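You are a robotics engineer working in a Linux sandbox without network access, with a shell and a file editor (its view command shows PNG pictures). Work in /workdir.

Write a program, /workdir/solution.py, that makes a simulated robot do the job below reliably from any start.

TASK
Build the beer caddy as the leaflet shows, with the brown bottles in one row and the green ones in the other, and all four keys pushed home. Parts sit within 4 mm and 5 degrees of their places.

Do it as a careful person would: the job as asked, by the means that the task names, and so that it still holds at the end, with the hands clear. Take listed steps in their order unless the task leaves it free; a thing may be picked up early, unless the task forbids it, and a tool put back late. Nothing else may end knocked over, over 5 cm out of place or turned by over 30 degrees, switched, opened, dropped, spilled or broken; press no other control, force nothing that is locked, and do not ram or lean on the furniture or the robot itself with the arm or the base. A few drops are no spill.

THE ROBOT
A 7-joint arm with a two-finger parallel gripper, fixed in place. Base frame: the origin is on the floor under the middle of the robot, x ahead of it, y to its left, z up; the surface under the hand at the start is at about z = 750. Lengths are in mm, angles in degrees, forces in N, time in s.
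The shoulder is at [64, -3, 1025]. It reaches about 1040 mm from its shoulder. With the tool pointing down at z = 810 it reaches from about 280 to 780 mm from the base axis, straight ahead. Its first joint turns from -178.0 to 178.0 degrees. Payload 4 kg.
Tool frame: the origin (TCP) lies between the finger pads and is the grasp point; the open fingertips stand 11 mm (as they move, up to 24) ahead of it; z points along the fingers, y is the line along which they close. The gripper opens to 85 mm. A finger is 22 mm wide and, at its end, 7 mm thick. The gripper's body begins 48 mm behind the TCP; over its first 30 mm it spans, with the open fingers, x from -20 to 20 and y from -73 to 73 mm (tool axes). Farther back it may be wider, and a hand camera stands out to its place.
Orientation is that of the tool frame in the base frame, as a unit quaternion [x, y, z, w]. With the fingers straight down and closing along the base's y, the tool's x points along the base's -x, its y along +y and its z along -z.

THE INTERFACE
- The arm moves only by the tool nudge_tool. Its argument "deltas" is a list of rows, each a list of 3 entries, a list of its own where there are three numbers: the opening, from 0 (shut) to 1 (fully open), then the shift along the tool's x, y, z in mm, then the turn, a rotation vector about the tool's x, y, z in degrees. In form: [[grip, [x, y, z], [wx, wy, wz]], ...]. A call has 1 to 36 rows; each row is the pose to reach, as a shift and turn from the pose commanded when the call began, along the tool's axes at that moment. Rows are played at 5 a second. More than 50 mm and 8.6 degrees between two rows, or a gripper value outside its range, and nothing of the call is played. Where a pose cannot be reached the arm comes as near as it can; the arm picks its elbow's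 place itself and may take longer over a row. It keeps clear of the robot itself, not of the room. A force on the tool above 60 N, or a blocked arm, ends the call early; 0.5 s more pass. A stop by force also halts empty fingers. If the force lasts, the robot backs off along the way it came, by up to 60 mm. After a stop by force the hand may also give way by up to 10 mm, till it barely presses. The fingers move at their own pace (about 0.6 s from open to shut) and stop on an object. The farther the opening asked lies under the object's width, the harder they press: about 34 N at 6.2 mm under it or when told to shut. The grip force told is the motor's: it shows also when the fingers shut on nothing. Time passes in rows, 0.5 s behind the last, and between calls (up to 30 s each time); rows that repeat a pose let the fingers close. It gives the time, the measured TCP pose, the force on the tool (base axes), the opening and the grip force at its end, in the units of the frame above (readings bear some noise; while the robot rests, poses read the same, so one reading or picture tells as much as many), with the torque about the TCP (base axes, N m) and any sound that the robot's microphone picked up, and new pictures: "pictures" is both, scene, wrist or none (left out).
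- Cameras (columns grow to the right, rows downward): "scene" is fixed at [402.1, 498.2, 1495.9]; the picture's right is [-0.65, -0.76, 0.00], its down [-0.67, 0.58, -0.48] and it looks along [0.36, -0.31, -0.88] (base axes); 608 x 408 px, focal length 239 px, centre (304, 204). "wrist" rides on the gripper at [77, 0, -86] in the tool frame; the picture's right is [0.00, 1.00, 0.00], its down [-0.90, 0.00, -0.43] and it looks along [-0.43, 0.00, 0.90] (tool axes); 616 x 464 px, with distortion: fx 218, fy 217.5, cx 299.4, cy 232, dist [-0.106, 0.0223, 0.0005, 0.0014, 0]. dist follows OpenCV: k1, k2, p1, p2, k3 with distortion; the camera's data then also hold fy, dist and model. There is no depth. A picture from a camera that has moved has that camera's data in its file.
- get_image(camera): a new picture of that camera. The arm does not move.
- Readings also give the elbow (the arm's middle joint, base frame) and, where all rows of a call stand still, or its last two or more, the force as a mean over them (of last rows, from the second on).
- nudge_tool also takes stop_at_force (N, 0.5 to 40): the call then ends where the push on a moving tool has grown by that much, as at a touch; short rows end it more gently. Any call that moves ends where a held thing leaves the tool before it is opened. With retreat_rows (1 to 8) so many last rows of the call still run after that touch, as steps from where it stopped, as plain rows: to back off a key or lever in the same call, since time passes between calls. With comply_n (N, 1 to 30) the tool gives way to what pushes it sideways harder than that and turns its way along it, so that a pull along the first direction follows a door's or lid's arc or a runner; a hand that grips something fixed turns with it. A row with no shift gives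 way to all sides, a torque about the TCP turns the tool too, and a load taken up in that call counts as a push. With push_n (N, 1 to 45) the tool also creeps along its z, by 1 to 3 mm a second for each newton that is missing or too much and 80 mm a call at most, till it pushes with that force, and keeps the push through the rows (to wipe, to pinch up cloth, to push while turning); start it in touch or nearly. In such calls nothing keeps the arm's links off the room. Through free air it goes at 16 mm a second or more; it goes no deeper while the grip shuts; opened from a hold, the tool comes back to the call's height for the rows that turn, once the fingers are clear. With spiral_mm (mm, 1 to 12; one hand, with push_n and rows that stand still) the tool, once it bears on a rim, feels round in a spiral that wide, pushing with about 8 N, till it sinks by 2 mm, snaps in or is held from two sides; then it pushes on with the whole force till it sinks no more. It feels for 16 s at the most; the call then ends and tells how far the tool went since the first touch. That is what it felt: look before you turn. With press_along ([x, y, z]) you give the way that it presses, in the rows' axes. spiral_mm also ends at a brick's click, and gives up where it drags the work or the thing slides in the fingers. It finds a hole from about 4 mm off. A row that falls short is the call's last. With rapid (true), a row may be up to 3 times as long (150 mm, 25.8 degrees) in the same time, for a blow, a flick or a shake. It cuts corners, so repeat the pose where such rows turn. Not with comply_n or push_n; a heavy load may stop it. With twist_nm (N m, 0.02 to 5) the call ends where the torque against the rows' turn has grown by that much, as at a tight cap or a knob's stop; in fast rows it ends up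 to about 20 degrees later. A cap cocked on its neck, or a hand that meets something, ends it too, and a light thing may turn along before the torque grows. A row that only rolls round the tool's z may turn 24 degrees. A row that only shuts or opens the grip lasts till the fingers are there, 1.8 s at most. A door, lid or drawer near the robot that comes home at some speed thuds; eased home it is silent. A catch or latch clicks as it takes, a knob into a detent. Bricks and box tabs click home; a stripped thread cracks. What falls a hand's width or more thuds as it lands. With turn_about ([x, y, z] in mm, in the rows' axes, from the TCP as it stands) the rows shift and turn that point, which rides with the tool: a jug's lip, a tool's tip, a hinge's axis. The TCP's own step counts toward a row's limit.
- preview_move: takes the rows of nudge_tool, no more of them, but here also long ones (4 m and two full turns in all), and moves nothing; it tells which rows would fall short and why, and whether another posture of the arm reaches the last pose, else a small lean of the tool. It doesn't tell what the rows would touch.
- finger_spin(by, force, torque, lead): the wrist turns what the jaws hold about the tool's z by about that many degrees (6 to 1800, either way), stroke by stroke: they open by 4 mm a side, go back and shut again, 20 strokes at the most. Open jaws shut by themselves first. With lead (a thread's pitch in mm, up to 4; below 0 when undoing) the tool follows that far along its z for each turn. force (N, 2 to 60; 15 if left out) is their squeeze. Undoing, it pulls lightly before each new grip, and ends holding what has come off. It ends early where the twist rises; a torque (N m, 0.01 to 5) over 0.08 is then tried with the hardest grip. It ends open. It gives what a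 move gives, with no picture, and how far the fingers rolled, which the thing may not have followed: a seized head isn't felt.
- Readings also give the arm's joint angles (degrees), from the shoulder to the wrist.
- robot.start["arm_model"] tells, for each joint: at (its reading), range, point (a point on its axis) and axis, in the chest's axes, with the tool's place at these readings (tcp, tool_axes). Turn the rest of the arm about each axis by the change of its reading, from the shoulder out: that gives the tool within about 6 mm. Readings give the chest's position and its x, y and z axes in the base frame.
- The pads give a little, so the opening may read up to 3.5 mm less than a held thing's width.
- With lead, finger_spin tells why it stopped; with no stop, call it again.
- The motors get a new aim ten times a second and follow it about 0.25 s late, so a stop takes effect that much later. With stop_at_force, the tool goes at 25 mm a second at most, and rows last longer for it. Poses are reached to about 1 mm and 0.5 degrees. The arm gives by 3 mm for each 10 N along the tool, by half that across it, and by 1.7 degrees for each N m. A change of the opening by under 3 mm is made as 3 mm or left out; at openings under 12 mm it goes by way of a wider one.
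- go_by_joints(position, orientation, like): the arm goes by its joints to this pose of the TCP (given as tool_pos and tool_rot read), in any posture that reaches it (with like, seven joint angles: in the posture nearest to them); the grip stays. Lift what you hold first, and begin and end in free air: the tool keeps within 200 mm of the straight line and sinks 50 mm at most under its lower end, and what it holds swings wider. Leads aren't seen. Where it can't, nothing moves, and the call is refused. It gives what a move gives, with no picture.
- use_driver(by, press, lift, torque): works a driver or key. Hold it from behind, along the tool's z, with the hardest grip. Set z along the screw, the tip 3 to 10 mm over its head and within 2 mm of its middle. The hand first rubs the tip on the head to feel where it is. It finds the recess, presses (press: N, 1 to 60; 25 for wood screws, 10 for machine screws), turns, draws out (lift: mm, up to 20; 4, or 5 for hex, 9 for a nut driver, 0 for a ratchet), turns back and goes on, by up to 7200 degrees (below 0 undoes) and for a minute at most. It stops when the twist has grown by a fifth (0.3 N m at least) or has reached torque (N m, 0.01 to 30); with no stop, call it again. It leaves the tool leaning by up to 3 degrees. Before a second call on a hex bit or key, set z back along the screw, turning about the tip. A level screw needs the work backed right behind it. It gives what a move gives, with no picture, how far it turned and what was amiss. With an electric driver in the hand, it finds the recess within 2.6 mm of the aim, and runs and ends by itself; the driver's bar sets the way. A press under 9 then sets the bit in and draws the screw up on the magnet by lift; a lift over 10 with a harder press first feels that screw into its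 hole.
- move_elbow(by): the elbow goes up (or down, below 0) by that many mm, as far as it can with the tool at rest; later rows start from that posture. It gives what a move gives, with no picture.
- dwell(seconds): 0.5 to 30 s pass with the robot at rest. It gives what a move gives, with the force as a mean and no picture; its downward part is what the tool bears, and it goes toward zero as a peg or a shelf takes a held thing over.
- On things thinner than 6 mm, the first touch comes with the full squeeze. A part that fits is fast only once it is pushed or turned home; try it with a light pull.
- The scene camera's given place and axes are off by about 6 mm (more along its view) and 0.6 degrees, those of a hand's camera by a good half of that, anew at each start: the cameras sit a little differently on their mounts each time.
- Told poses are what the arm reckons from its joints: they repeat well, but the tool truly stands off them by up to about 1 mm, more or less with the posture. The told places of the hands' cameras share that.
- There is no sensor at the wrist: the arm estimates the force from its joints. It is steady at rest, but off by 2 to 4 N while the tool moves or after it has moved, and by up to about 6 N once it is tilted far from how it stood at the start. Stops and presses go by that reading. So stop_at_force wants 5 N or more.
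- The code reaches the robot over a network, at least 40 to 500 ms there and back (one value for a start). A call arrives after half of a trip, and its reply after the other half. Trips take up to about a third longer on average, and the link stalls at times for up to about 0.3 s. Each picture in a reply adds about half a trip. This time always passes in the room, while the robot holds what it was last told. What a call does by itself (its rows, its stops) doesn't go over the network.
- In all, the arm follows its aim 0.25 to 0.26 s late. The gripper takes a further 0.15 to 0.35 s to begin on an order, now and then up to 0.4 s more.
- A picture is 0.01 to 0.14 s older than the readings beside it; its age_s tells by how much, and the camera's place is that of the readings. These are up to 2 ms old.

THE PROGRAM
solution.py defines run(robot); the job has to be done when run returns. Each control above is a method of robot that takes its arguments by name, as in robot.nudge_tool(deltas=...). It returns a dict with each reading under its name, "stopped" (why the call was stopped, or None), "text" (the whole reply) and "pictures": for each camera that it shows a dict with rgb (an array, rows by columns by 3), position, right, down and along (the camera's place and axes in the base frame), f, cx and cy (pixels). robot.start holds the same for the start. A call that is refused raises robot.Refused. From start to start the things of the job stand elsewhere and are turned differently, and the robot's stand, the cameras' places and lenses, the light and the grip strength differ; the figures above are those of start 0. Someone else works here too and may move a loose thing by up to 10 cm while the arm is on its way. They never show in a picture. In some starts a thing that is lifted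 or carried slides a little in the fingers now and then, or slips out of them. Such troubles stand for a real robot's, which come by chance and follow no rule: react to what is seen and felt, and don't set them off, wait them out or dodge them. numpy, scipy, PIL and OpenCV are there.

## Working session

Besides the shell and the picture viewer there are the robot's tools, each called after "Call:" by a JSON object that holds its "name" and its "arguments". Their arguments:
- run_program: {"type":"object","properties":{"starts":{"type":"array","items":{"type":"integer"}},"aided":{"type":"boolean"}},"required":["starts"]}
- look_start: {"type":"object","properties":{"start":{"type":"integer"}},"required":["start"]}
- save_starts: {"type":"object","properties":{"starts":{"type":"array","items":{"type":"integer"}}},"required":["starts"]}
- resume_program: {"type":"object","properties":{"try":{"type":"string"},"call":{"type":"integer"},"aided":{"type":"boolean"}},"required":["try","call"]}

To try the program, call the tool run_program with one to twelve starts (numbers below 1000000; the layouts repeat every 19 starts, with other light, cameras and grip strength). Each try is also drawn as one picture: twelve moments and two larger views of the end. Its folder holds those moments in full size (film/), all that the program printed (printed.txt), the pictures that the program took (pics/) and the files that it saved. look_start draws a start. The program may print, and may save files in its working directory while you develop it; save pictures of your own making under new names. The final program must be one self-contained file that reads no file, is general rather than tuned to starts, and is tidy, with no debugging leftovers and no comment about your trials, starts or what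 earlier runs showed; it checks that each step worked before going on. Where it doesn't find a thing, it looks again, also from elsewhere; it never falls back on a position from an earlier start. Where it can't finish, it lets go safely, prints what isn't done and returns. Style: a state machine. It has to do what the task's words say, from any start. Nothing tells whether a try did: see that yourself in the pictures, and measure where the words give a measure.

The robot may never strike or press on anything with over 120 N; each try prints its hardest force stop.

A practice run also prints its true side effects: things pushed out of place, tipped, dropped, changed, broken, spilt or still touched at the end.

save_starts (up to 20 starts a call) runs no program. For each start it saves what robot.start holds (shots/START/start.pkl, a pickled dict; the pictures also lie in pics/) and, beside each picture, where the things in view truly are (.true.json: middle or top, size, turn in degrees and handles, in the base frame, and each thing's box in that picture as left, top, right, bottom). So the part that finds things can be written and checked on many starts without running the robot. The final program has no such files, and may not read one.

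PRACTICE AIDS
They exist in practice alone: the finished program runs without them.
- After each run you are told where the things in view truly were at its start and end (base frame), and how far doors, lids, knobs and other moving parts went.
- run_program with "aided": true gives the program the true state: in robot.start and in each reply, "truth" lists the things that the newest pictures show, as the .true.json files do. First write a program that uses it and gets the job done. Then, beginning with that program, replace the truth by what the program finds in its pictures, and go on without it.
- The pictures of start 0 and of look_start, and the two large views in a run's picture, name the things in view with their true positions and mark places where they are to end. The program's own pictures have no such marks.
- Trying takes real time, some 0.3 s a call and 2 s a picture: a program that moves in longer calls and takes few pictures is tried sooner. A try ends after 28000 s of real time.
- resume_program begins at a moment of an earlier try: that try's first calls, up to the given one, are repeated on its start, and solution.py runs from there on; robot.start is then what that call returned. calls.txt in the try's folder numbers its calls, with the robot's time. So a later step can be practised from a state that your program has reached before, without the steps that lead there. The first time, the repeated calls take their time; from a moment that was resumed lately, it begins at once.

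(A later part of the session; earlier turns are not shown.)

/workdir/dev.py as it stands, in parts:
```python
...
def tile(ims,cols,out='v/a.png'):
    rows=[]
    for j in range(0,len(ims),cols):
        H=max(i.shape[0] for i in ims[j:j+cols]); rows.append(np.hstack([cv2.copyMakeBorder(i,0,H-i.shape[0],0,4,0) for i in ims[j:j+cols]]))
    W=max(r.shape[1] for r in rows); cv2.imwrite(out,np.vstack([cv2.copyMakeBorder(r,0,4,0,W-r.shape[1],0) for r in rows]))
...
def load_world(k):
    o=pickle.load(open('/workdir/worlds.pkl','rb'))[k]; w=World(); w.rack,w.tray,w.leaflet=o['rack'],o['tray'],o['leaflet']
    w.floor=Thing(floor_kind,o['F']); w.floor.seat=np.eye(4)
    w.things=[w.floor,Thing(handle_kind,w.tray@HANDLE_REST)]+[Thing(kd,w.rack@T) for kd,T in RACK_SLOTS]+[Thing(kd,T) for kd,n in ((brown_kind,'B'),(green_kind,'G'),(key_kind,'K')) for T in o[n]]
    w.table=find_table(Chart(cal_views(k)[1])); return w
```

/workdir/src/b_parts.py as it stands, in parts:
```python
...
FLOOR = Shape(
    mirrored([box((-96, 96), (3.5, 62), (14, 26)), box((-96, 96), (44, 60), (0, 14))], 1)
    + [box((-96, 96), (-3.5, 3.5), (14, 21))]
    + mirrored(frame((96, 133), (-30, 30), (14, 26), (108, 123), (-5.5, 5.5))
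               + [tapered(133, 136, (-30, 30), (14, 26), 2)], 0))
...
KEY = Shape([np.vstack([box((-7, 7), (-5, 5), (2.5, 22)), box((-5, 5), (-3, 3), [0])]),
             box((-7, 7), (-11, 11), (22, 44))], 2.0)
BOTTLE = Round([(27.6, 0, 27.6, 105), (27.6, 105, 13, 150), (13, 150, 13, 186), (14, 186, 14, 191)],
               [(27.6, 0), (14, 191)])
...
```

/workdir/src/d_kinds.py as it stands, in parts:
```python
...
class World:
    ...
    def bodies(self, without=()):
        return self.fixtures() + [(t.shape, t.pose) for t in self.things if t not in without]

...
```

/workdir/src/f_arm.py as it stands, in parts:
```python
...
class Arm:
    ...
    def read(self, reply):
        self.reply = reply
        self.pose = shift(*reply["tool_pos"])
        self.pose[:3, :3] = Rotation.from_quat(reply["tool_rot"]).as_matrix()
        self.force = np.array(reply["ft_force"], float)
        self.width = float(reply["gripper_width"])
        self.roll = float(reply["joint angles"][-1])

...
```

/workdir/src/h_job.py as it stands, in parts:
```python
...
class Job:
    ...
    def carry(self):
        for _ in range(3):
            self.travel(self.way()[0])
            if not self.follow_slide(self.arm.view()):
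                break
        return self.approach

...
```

```bash
cd /workdir; for d in runs/025_*; do echo $d $(grep -h -m1 "^   site\|  site" $d/detail.txt | cut -c1-80) $(grep -h "mount" $d/detail.txt | head -1 | sed 's/.*\] (array/(/' | cut -c1-50) $(tail -1 $d/printed.txt); done; cat > t30.py <<'E'
exec(open('dev.py').read())
ims=[]
for k in range(19):
    w=load_world(k); im=np.full((260,420,3),255,'u1')
    def px(P): return np.round(np.c_[(700-P[:,1])*.3,(1000-P[:,0])*.3]).astype(np.int32)
    cv2.polylines(im,[cv2.convexHull(px(w.table.corners))],True,(0,200,0))
    for sh,T in w.bodies():
        for s in sh.solids: cv2.polylines(im,[cv2.convexHull(px(carry(T,s)))],True,(0,0,255) if sh is FLOOR else (255,0,0) if sh in (BOTTLE,KEY) else (90,90,90))
    cv2.putText(im,str(k),(5,15),0,.5,(0,0,0)); ims.append(im)
tile(ims,4)
E
python3 t30.py
```

```text
runs/025_start19 site (array([520. , 100.9]), 80) (7.9s) (([512.2, 131.5]), np.float64(25.23), 'T-est [-0.4 END job 16 calls 731 t 1767 real 2385
runs/025_start21 site (array([445., -53.]), 90) (8.1s) (([512.2, -92.3]), np.float64(35.66), 'T-est [ 0.8 END job 19 calls 788 t 1888 real 2515
runs/025_start22 site (array([545. , 18.4]), 80) (4.4s) (([609.7, 7.7]), np.float64(7.68), 'T-est [ 1. END job 3 calls 262 t 783 real 1160
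runs/025_start24 site (array([445. , -51.3]), 90) (8.0s) (([540. , -54.5]), np.float64(160.24), 'T-est [-0. END job 19 calls 563 t 1327 real 1841
runs/025_start25 site (array([ 470. , -102.8]), 90) (8.3s) (([ 415.6, -146.7]), np.float64(29.35), 'T-est [0. END job 19 calls 710 t 1597 real 2226
runs/025_start26 site (array([495. , -45.1]), 90) (5.1s) (([590.1, -42.4]), np.float64(16.95), 'T-est [1.3 END job 0 calls 258 t 610 real 1027
runs/025_start27 site (array([470., -41.]), 90) (3.8s) (([536.9, -17.4]), np.float64(177.03), 'T-est [-0. END job 19 calls 633 t 1520 real 2035
runs/025_start30 site (array([420., -94.]), 90) (6.0s) (([489.4, -80.3]), np.float64(5.37), 'T-est [0.7 0 END job 0 calls 247 t 596 real 1013
runs/025_start31 site (array([520. , -44.9]), 90) (7.5s) (([574.2, -35.4]), np.float64(1.22), 'T-est [ 0.8 END job 1 calls 318 t 876 real 1330
runs/025_start32 site (array([445., 92.]), 90) (6.2s) (([553.1, 47.2]), np.float64(15.43), 'T-est [-0.8 END job 19 calls 552 t 1263 real 1663
runs/025_start33 site (array([520. , 5.3]), 90) (6.0s) (([548.5, 17.2]), np.float64(91.84), 'T-est [-0.2 END job 14 calls 656 t 1528 real 2084
runs/025_start34 site (array([445. , 57.1]), 90) (7.4s) (([472.4, 93. ]), np.float64(165.23), 'T-est [-0. END job 19 calls 534 t 1358 real 1787
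```

View /workdir/v/a.png

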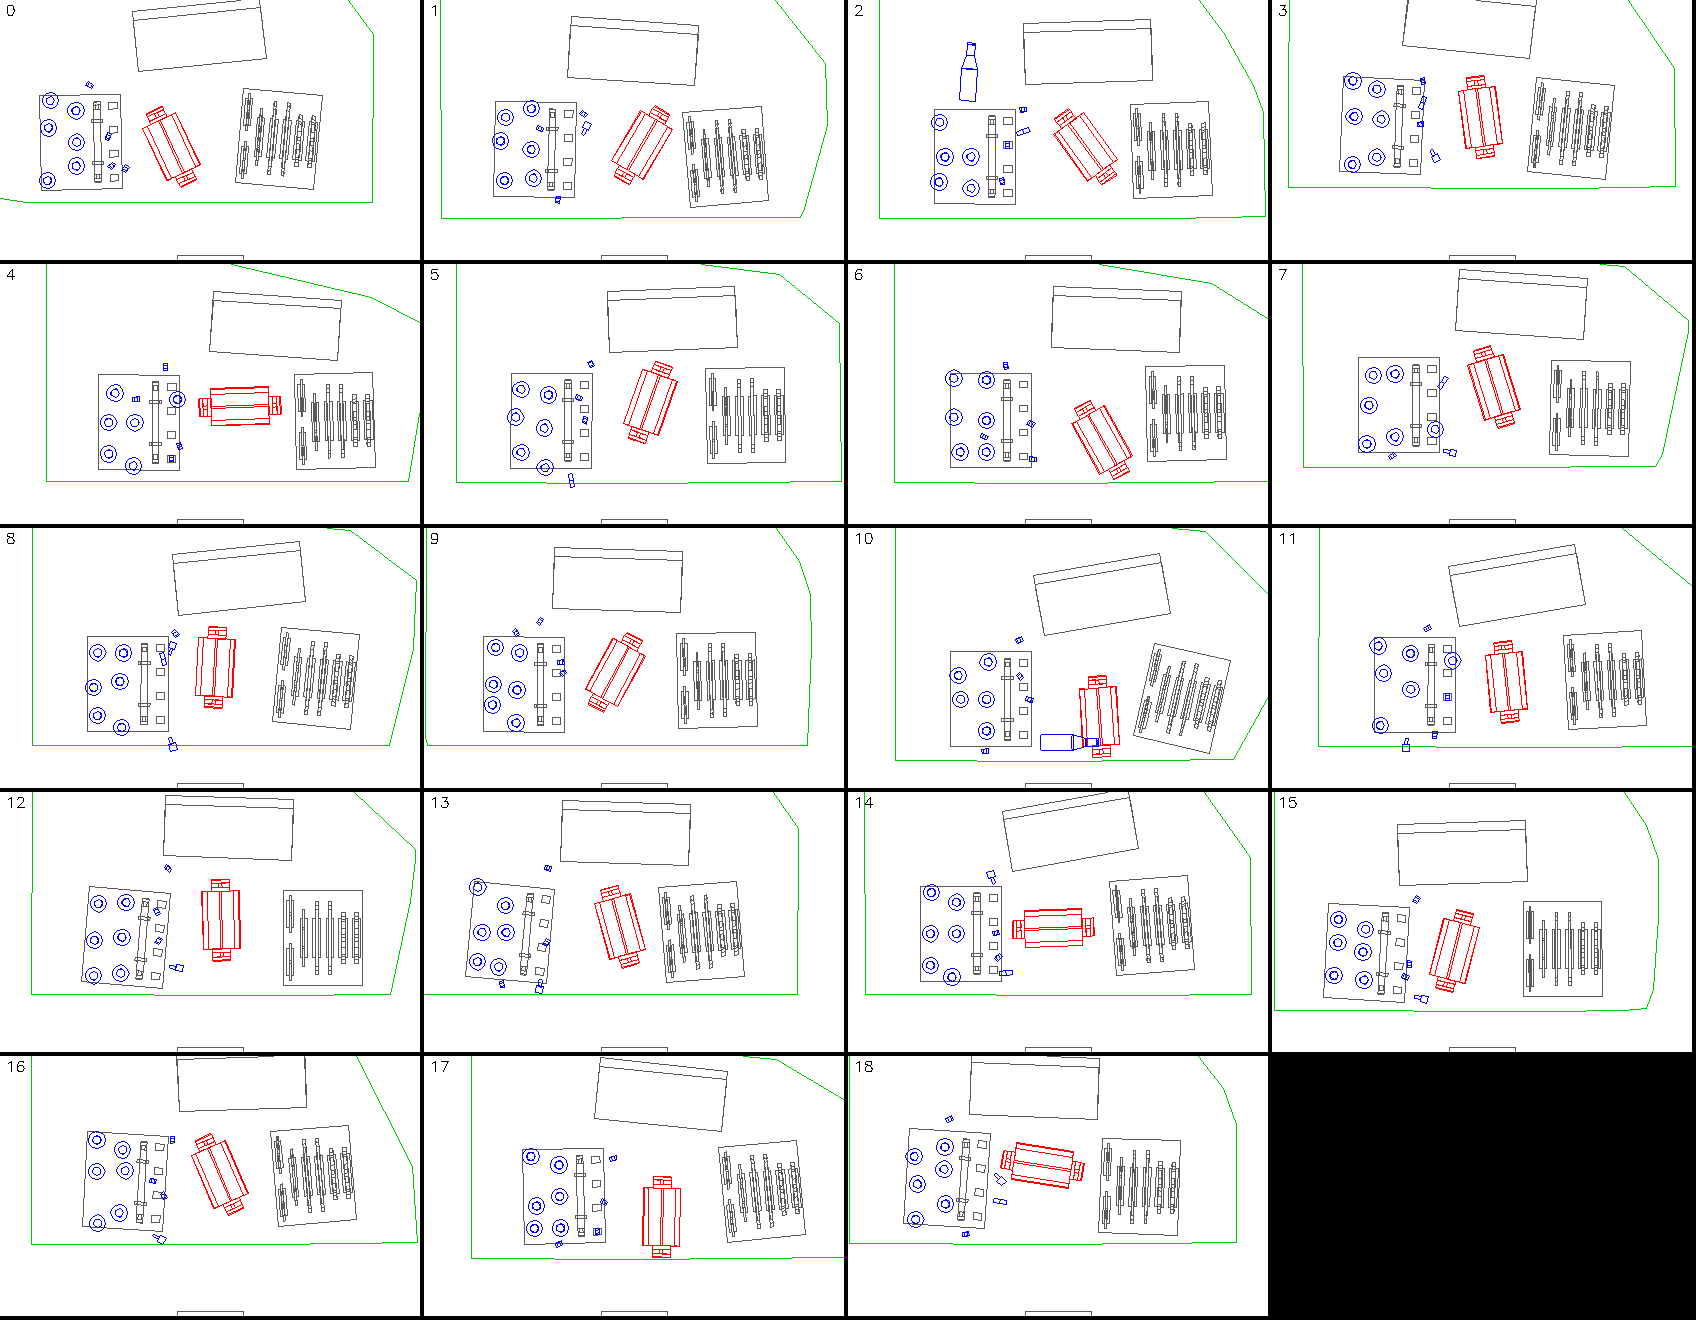

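```bash
cd /workdir; cp -r src src_025; grep -h -A1 "^   #.* rows 1 sf None" runs/025_start2[45]/detail.txt | grep -o "w [0-9.]*" | awk '{printf "%.0f\n",$2}' | sort -n | uniq -c | tr '\n' ';'; echo; grep -h "w 0\.\|w 1\.\|w 2\." runs/025_*/detail.txt | grep -o " w [0-9.]*" | sort | uniq -c | tr '\n' ';'; echo; grep -h "SLID" runs/025_*/detail.txt | cut -c1-150
```

```text
      4 0;     12 6;      4 8;      8 9;      9 12;      9 14;      8 16;     26 22;      8 25;     20 26;     17 27;     10 28;     16 34;      8 38;     31 52;      4 60;      4 76;
     28  w 0.0;
   [24] slide pic 87 SLID [ 1.2  4.  -5.3] sh 0.93 n 166 T-est [-1.2  0.5 -1. ] yaw -0.2 tilt 5/5.2 (0.8s)
   [38] slide pic 127 SLID [-1.5  6.7 -1.6] sh 0.90 n 30 T-est [-0.   2.1  2.5] yaw 0.4 tilt 1/1.8 (0.6s)
   [45] slide pic 152 SLID [0.4 0.8 1.1] sh 0.88 n 48 T-est [-0.9  0.6 -1.7] yaw 0.2 tilt 0/1.2 (0.6s)
   [53] slide pic 183 SLID [-2.   2.6 -0.2] sh 0.73 n 30 T-est [-0.5  3.5  3. ] yaw -0.4 tilt 0/0.4 (0.6s)
   [61] slide pic 212 SLID [-1.2  0.4  2.2] sh 0.67 n 48 T-est [-1.  -0.2  0.4] yaw -0.9 tilt 1/2.1 (0.6s)
   [117] slide pic 421 SLID [ 1.9  1.9 -4.9] sh 0.67 n 88 T-est [-0.2 -0.6  1.1] yaw - tilt 5/4.9 (1.6s)
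   [132] slide pic 475 SLID [  4.9   1.  -11.5] sh 0.73 n 88 T? (1.4s)
   [139] slide pic 501 SLID [  4.6   1.8 -17.8] sh 0.62 n 81 T? (1.1s)
   [147] slide pic 530 SLID [-1.  -0.4 -0. ] sh 0.79 n 144 T-est [-0.8  0.2 -0.1] yaw 0.3 tilt 0/0.2 (0.7s)
   [12] slide pic 53 SLID [-0.   4.1 -3.6] sh 0.98 n 176 T-est [ 0.1 -0.6  0.8] yaw -0.4 tilt 4/3.5 (0.7s)
   [48] slide pic 168 SLID [ 1.1 -0.2 -1.6] sh 0.96 n 49 T-est [-0.8  0.5 -0.6] yaw 0.4 tilt 1/1.5 (0.7s)
   [56] slide pic 195 SLID [-0.1 -0.  -0.8] sh 0.91 n 36 T-est [ 0.7 -0.9  0.4] yaw 0.1 tilt 1/0.8 (0.6s)
   [63] slide pic 219 SLID [1.8 0.8 1.8] sh 0.84 n 49 T-est [-3.1  0.1 -0.3] yaw -0.5 tilt 0/1.5 (0.5s)
   [65] slide pic 223 SLID [-0.5  1.2 -1.1] sh 0.96 n 49 T-est [-1.9  0.8 -0.3] yaw 0.4 tilt 1/0.9 (0.6s)
   [77] slide pic 265 SLID [0.  4.2 0. ] sh 0.76 n 61 T-est [0.1 0.3 4.4] yaw 0.4 tilt 0/0.2 (0.6s)
   [84] slide pic 288 SLID [ 0.4  3.  -1.3] sh 0.99 n 120 T-est [-0.4  0.8  0.5] yaw 0.3 tilt 2/1.1 (0.7s)
   [86] slide pic 292 SLID [ 0.3 -1.  -1.7] sh 0.97 n 120 T-est [-1.  -0.1 -0.2] yaw 0.2 tilt 1/1.7 (0.5s)
   [100] slide pic 337 SLID [-1.6  0.9  7.1] sh 0.94 n 71 T-est [-0.2  0.2 -2.3] yaw 0.1 tilt 7/7.0 (0.4s)
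   [121] slide pic 415 SLID [ 2.  -1.6 -1.6] sh 0.98 n 67 T-est [ 0.7  0.6 -2.6] yaw - tilt 90/91.6 (1.2s)
   [132] slide pic 459 SLID [-1.8 -0.2  3.5] sh 0.56 n 96 T-est [32.3  0.9  2.8] yaw - tilt 24/3.7 (1.4s)
   [147] slide pic 520 SLID [  6.3   3.4 -20. ] sh 0.59 n 93 T-est [-1.  -0.8  0.7] yaw - tilt 20/20.0 (1.1s)
   [155] slide pic 550 SLID [ 1.1 -1.1 -0.3] sh 0.91 n 91 T? (1.5s)
   [170] slide pic 607 SLID [ 2.2 -0.6 -2.6] sh 0.84 n 94 T? (1.4s)
   [189] slide pic 672 SLID [-0.4 -0.6  1.9] sh 0.65 n 46 T-est [-0.1 -1.4 -0.7] yaw 0.2 tilt 1/1.9 (0.5s)
   [214] slide pic 771 SLID [ 1.2  4.7 -4.5] sh 1.00 n 48 T-est [1.7 0.5 0.5] yaw 0.5 tilt 1/4.5 (0.8s)
   [216] slide pic 775 SLID [-1.7 -1.3  3.5] sh 1.00 n 48 T-est [ 1.1  0.8 -0.3] yaw 0.2 tilt 3/3.3 (0.6s)
   [218] slide pic 777 SLID [-0.5  0.9  0.8] sh 1.00 n 48 T-est [0.5 0.4 0.1] yaw 0.2 tilt 0/1.0 (0.6s)
   [16] slide pic 67 SLID [ 0.4  0.7 -1.1] sh 0.82 n 131 T-est [-0.5 -0.4 -0.6] yaw -0.1 tilt 1/1.0 (0.8s)
   [35] slide pic 122 SLID [-2.5  7.5  3.4] sh 0.96 n 171 T-est [ 0.9 -0.1 -1.4] yaw -0.2 tilt 3/3.4 (0.9s)
   [50] slide pic 163 SLID [-1.2  0.6  1.5] sh 0.79 n 47 T-est [ 1.6 -0.7  0.7] yaw 0.5 tilt 1/1.6 (0.6s)
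   [12] slide pic 52 SLID [ 0.5  1.3 -1.8] sh 0.99 n 174 T-est [-0.1 -1.   0.7] yaw -0.2 tilt 2/1.5 (0.8s)
   [44] slide pic 142 SLID [-0.5  0.2  1.1] sh 0.83 n 49 T-est [-1.1 -0.1  0.1] yaw -0.9 tilt 1/1.1 (0.7s)
   [98] slide pic 338 SLID [ 2.1 -1.1 -2.3] sh 0.65 n 84 T? (1.7s)
   [138] slide pic 481 SLID [-1.9  0.4  5.9] sh 0.52 n 43 T-est [-0.8  0.8  1.4] yaw 1.5 tilt 0/6.0 (0.6s)
   [12] slide pic 53 SLID [ 0.1  0.5 -1.4] sh 0.97 n 175 T-est [-0.  -0.9  0.5] yaw 0.2 tilt 2/1.3 (0.6s)
   [51] slide pic 168 SLID [-0.4  1.9  2.8] sh 0.74 n 31 T-est [-2.6  0.2 -0. ] yaw -0.2 tilt 0/2.8 (0.6s)
   [82] slide pic 277 SLID [-0.7  0.5  2.1] sh 0.97 n 65 T-est [ 0.1 -0.7 -0.3] yaw -0.1 tilt 2/2.1 (0.6s)
   [107] slide pic 375 SLID [-0.6  0.6  1.4] sh 0.56 n 86 T-est [1.9 1.  0.7] yaw - tilt 1/1.2 (1.1s)
   [114] slide pic 399 SLID [ 2.2 -0.8 -3.9] sh 0.64 n 86 T-est [-0.1  1.2  0.1] yaw - tilt 4/3.9 (1.4s)
   [121] slide pic 422 SLID [  3.6   2.7 -15.8] sh 0.58 n 68 T? (1.4s)
   [135] slide pic 471 SLID [  5.2   2.9 -20.7] sh 0.51 n 76 T? (1.5s)
   [137] slide pic 475 SLID [ 1.  -0.9  2. ] sh 0.72 n 76 T? (1.3s)
   [141] slide pic 481 SLID [-0.5 -0.4  2.6] sh 0.78 n 76 T? (1.4s)
   [151] slide pic 524 SLID [ 1.4 -0.9 -1.1] sh 0.65 n 75 T? (1.5s)
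   [159] slide pic 551 SLID [ 5.2 13.3 -2.3] sh 0.68 n 99 T? (1.4s)
   [193] slide pic 671 SLID [-0.4  1.   0.9] sh 0.94 n 18 T-est [-0.2  2.4  0.7] yaw -0.3 tilt 0/1.1 (0.6s)
   [200] slide pic 694 SLID [-3.5  1.8  6. ] sh 0.91 n 43 T-est [ 2.  -0.1  2.1] yaw 0.7 tilt 1/6.1 (0.5s)
   [7] slide pic 36 SLID [-0.5 -0.2 -0.7] sh 0.72 n 81 T-est [ 1.4  0.1 -0.7] yaw - tilt 0/0.6 (1.4s)
   [13] slide pic 57 SLID [-2.4  8.2 17.1] sh 0.28 n 131 T-est [56.4 13.  17.2] yaw 5.1 tilt 178/16.8 (0.6s)
   [15] slide pic 61 SLID [-1.1  6.9 21.3] sh 0.26 n 131 T-est [48.2 12.5 56.1] yaw 4.9 tilt 178/21.3 (0.7s)
   [17] slide pic 63 SLID [-2.5  0.2 17. ] sh 0.54 n 131 T-est [55.9 13.3 37.5] yaw 5.0 tilt 178/17.5 (0.7s)
   [35] slide pic 116 SLID [-0.5  1.1 -1.4] sh 0.81 n 48 T-est [ 0.5 -0.3 -0.6] yaw 0.9 tilt 0/1.5 (0.6s)
   [36] slide pic 118 SLID [ 0.9  0.3 -2.8] sh 0.79 n 48 T-est [ 1.7  0.4 -0. ] yaw 0.9 tilt 1/2.8 (0.6s)
   [37] slide pic 120 SLID [-1.8 -0.3  3.6] sh 0.92 n 48 T-est [ 0.9 -0.3 -0.3] yaw 0.9 tilt 4/3.5 (0.6s)
   [145] slide pic 521 SLID [-2.  -0.5  1.3] sh 0.94 n 16 T-est [ 0.2 -0.8  2. ] yaw 0.0 tilt 0/1.4 (0.4s)
   [169] slide pic 619 SLID [-1.1 -0.5  1.4] sh 0.63 n 35 T-est [-0.7  0.2 -0.5] yaw -0.2 tilt 0/1.5 (0.3s)
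   [7] slide pic 37 SLID [ 0.4 11.4 -2.9] sh 0.49 n 114 T-est [ 25.  -26.2 -40.2] yaw -3.1 tilt 180/3.0 (0.6s)
   [8] slide pic 39 SLID [-0.6  4.4  3.1] sh 0.46 n 114 T-est [ 30.3 -25.6 -33.9] yaw -3.1 tilt 180/2.8 (0.6s)
   [9] slide pic 41 SLID [ 1.3 -1.2 -9.5] sh 0.41 n 114 T-est [ 14.6 -25.8 -69.6] yaw -3.0 tilt 180/9.7 (0.5s)
   [10] slide pic 43 SLID [  0.5  11.8 -17.3] sh 0.46 n 114 T-est [ 13.4 -25.7 -47.9] yaw -3.0 tilt 180/17.3 (0.5s)
   [12] slide pic 45 SLID [  1.9   0.1 -13.8] sh 0.30 n 114 T-est [ 11.9 -26.3 -49.6] yaw -3.1 tilt 180/13.7 (0.6s)
   [17] slide pic 72 SLID [-0.   0.7 -0.6] sh 0.95 n 180 T-est [-0.2  0.3  0.5] yaw 0.0 tilt 1/0.6 (0.8s)
   [36] slide pic 119 SLID [-0.3 -0.4  1.7] sh 0.85 n 48 T-est [-1.9 -0.3  0.3] yaw 0.4 tilt 1/1.7 (0.6s)
   [119] slide pic 426 SLID [ 1.2 -1.6 -0.3] sh 0.90 n 99 T? (1.5s)
   [145] slide pic 515 SLID [-0.2  0.9 -0.3] sh 0.90 n 52 T-est [0.9 0.5 1.2] yaw -0.8 tilt 1/0.4 (0.6s)
   [23] slide pic 82 SLID [ 0.3  0.6 -2.5] sh 0.88 n 174 T-est [-0.8 -0.1 -2.5] yaw 0.0 tilt 2/2.5 (0.8s)
   [44] slide pic 147 SLID [-1.3  5.1  2. ] sh 0.77 n 30 T-est [0.2 0.7 2.8] yaw 0.3 tilt 0/2.0 (0.7s)
   [52] slide pic 174 SLID [ 0.1  1.1 -1.2] sh 0.60 n 48 T-est [ 1.5 -0.7  0.3] yaw 0.4 tilt 1/1.2 (0.7s)
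   [104] slide pic 364 SLID [ 0.7 -1.4  1.4] sh 0.74 n 97 T-est [ 1.   0.2 -0.9] yaw - tilt 2/1.5 (1.7s)
   [117] slide pic 411 SLID [  6.5   4.2 -22.5] sh 0.50 n 99 T? (1.5s)
   [118] slide pic 413 SLID [-1.2 17.7  1.4] sh 0.66 n 99 T? (1.3s)
   [119] slide pic 415 SLID [-1.3 -0.9 -2.1] sh 0.61 n 99 T? (1.4s)
   [126] slide pic 452 SLID [-1.1 -0.2  0.9] sh 0.76 n 95 T? (1.3s)
   [35] slide pic 120 SLID [-0.5 -0.3 -1. ] sh 0.98 n 47 T-est [ 0.1  0.5 -0.3] yaw 0.1 tilt 0/1.3 (0.6s)
   [37] slide pic 124 SLID [-0.6  0.1  0.9] sh 0.94 n 47 T-est [ 0.1 -0.1 -0.1] yaw 0.1 tilt 1/0.9 (0.7s)
   [79] slide pic 274 SLID [ 0.7  1.2 -4.1] sh 0.54 n 57 T-est [-0.4  0.7  0.6] yaw - tilt 4/4.1 (1.7s)
   [122] slide pic 435 SLID [ 0.3 -0.2 -0.7] sh 0.83 n 196 T-est [-0.7 -0.8 -0.3] yaw 0.2 tilt 0/0.6 (0.8s)
   [147] slide pic 522 SLID [-0.6 -1.   1.8] sh 0.89 n 47 T-est [-0.2  0.6 -1.3] yaw -0.3 tilt 1/1.9 (0.6s)
```

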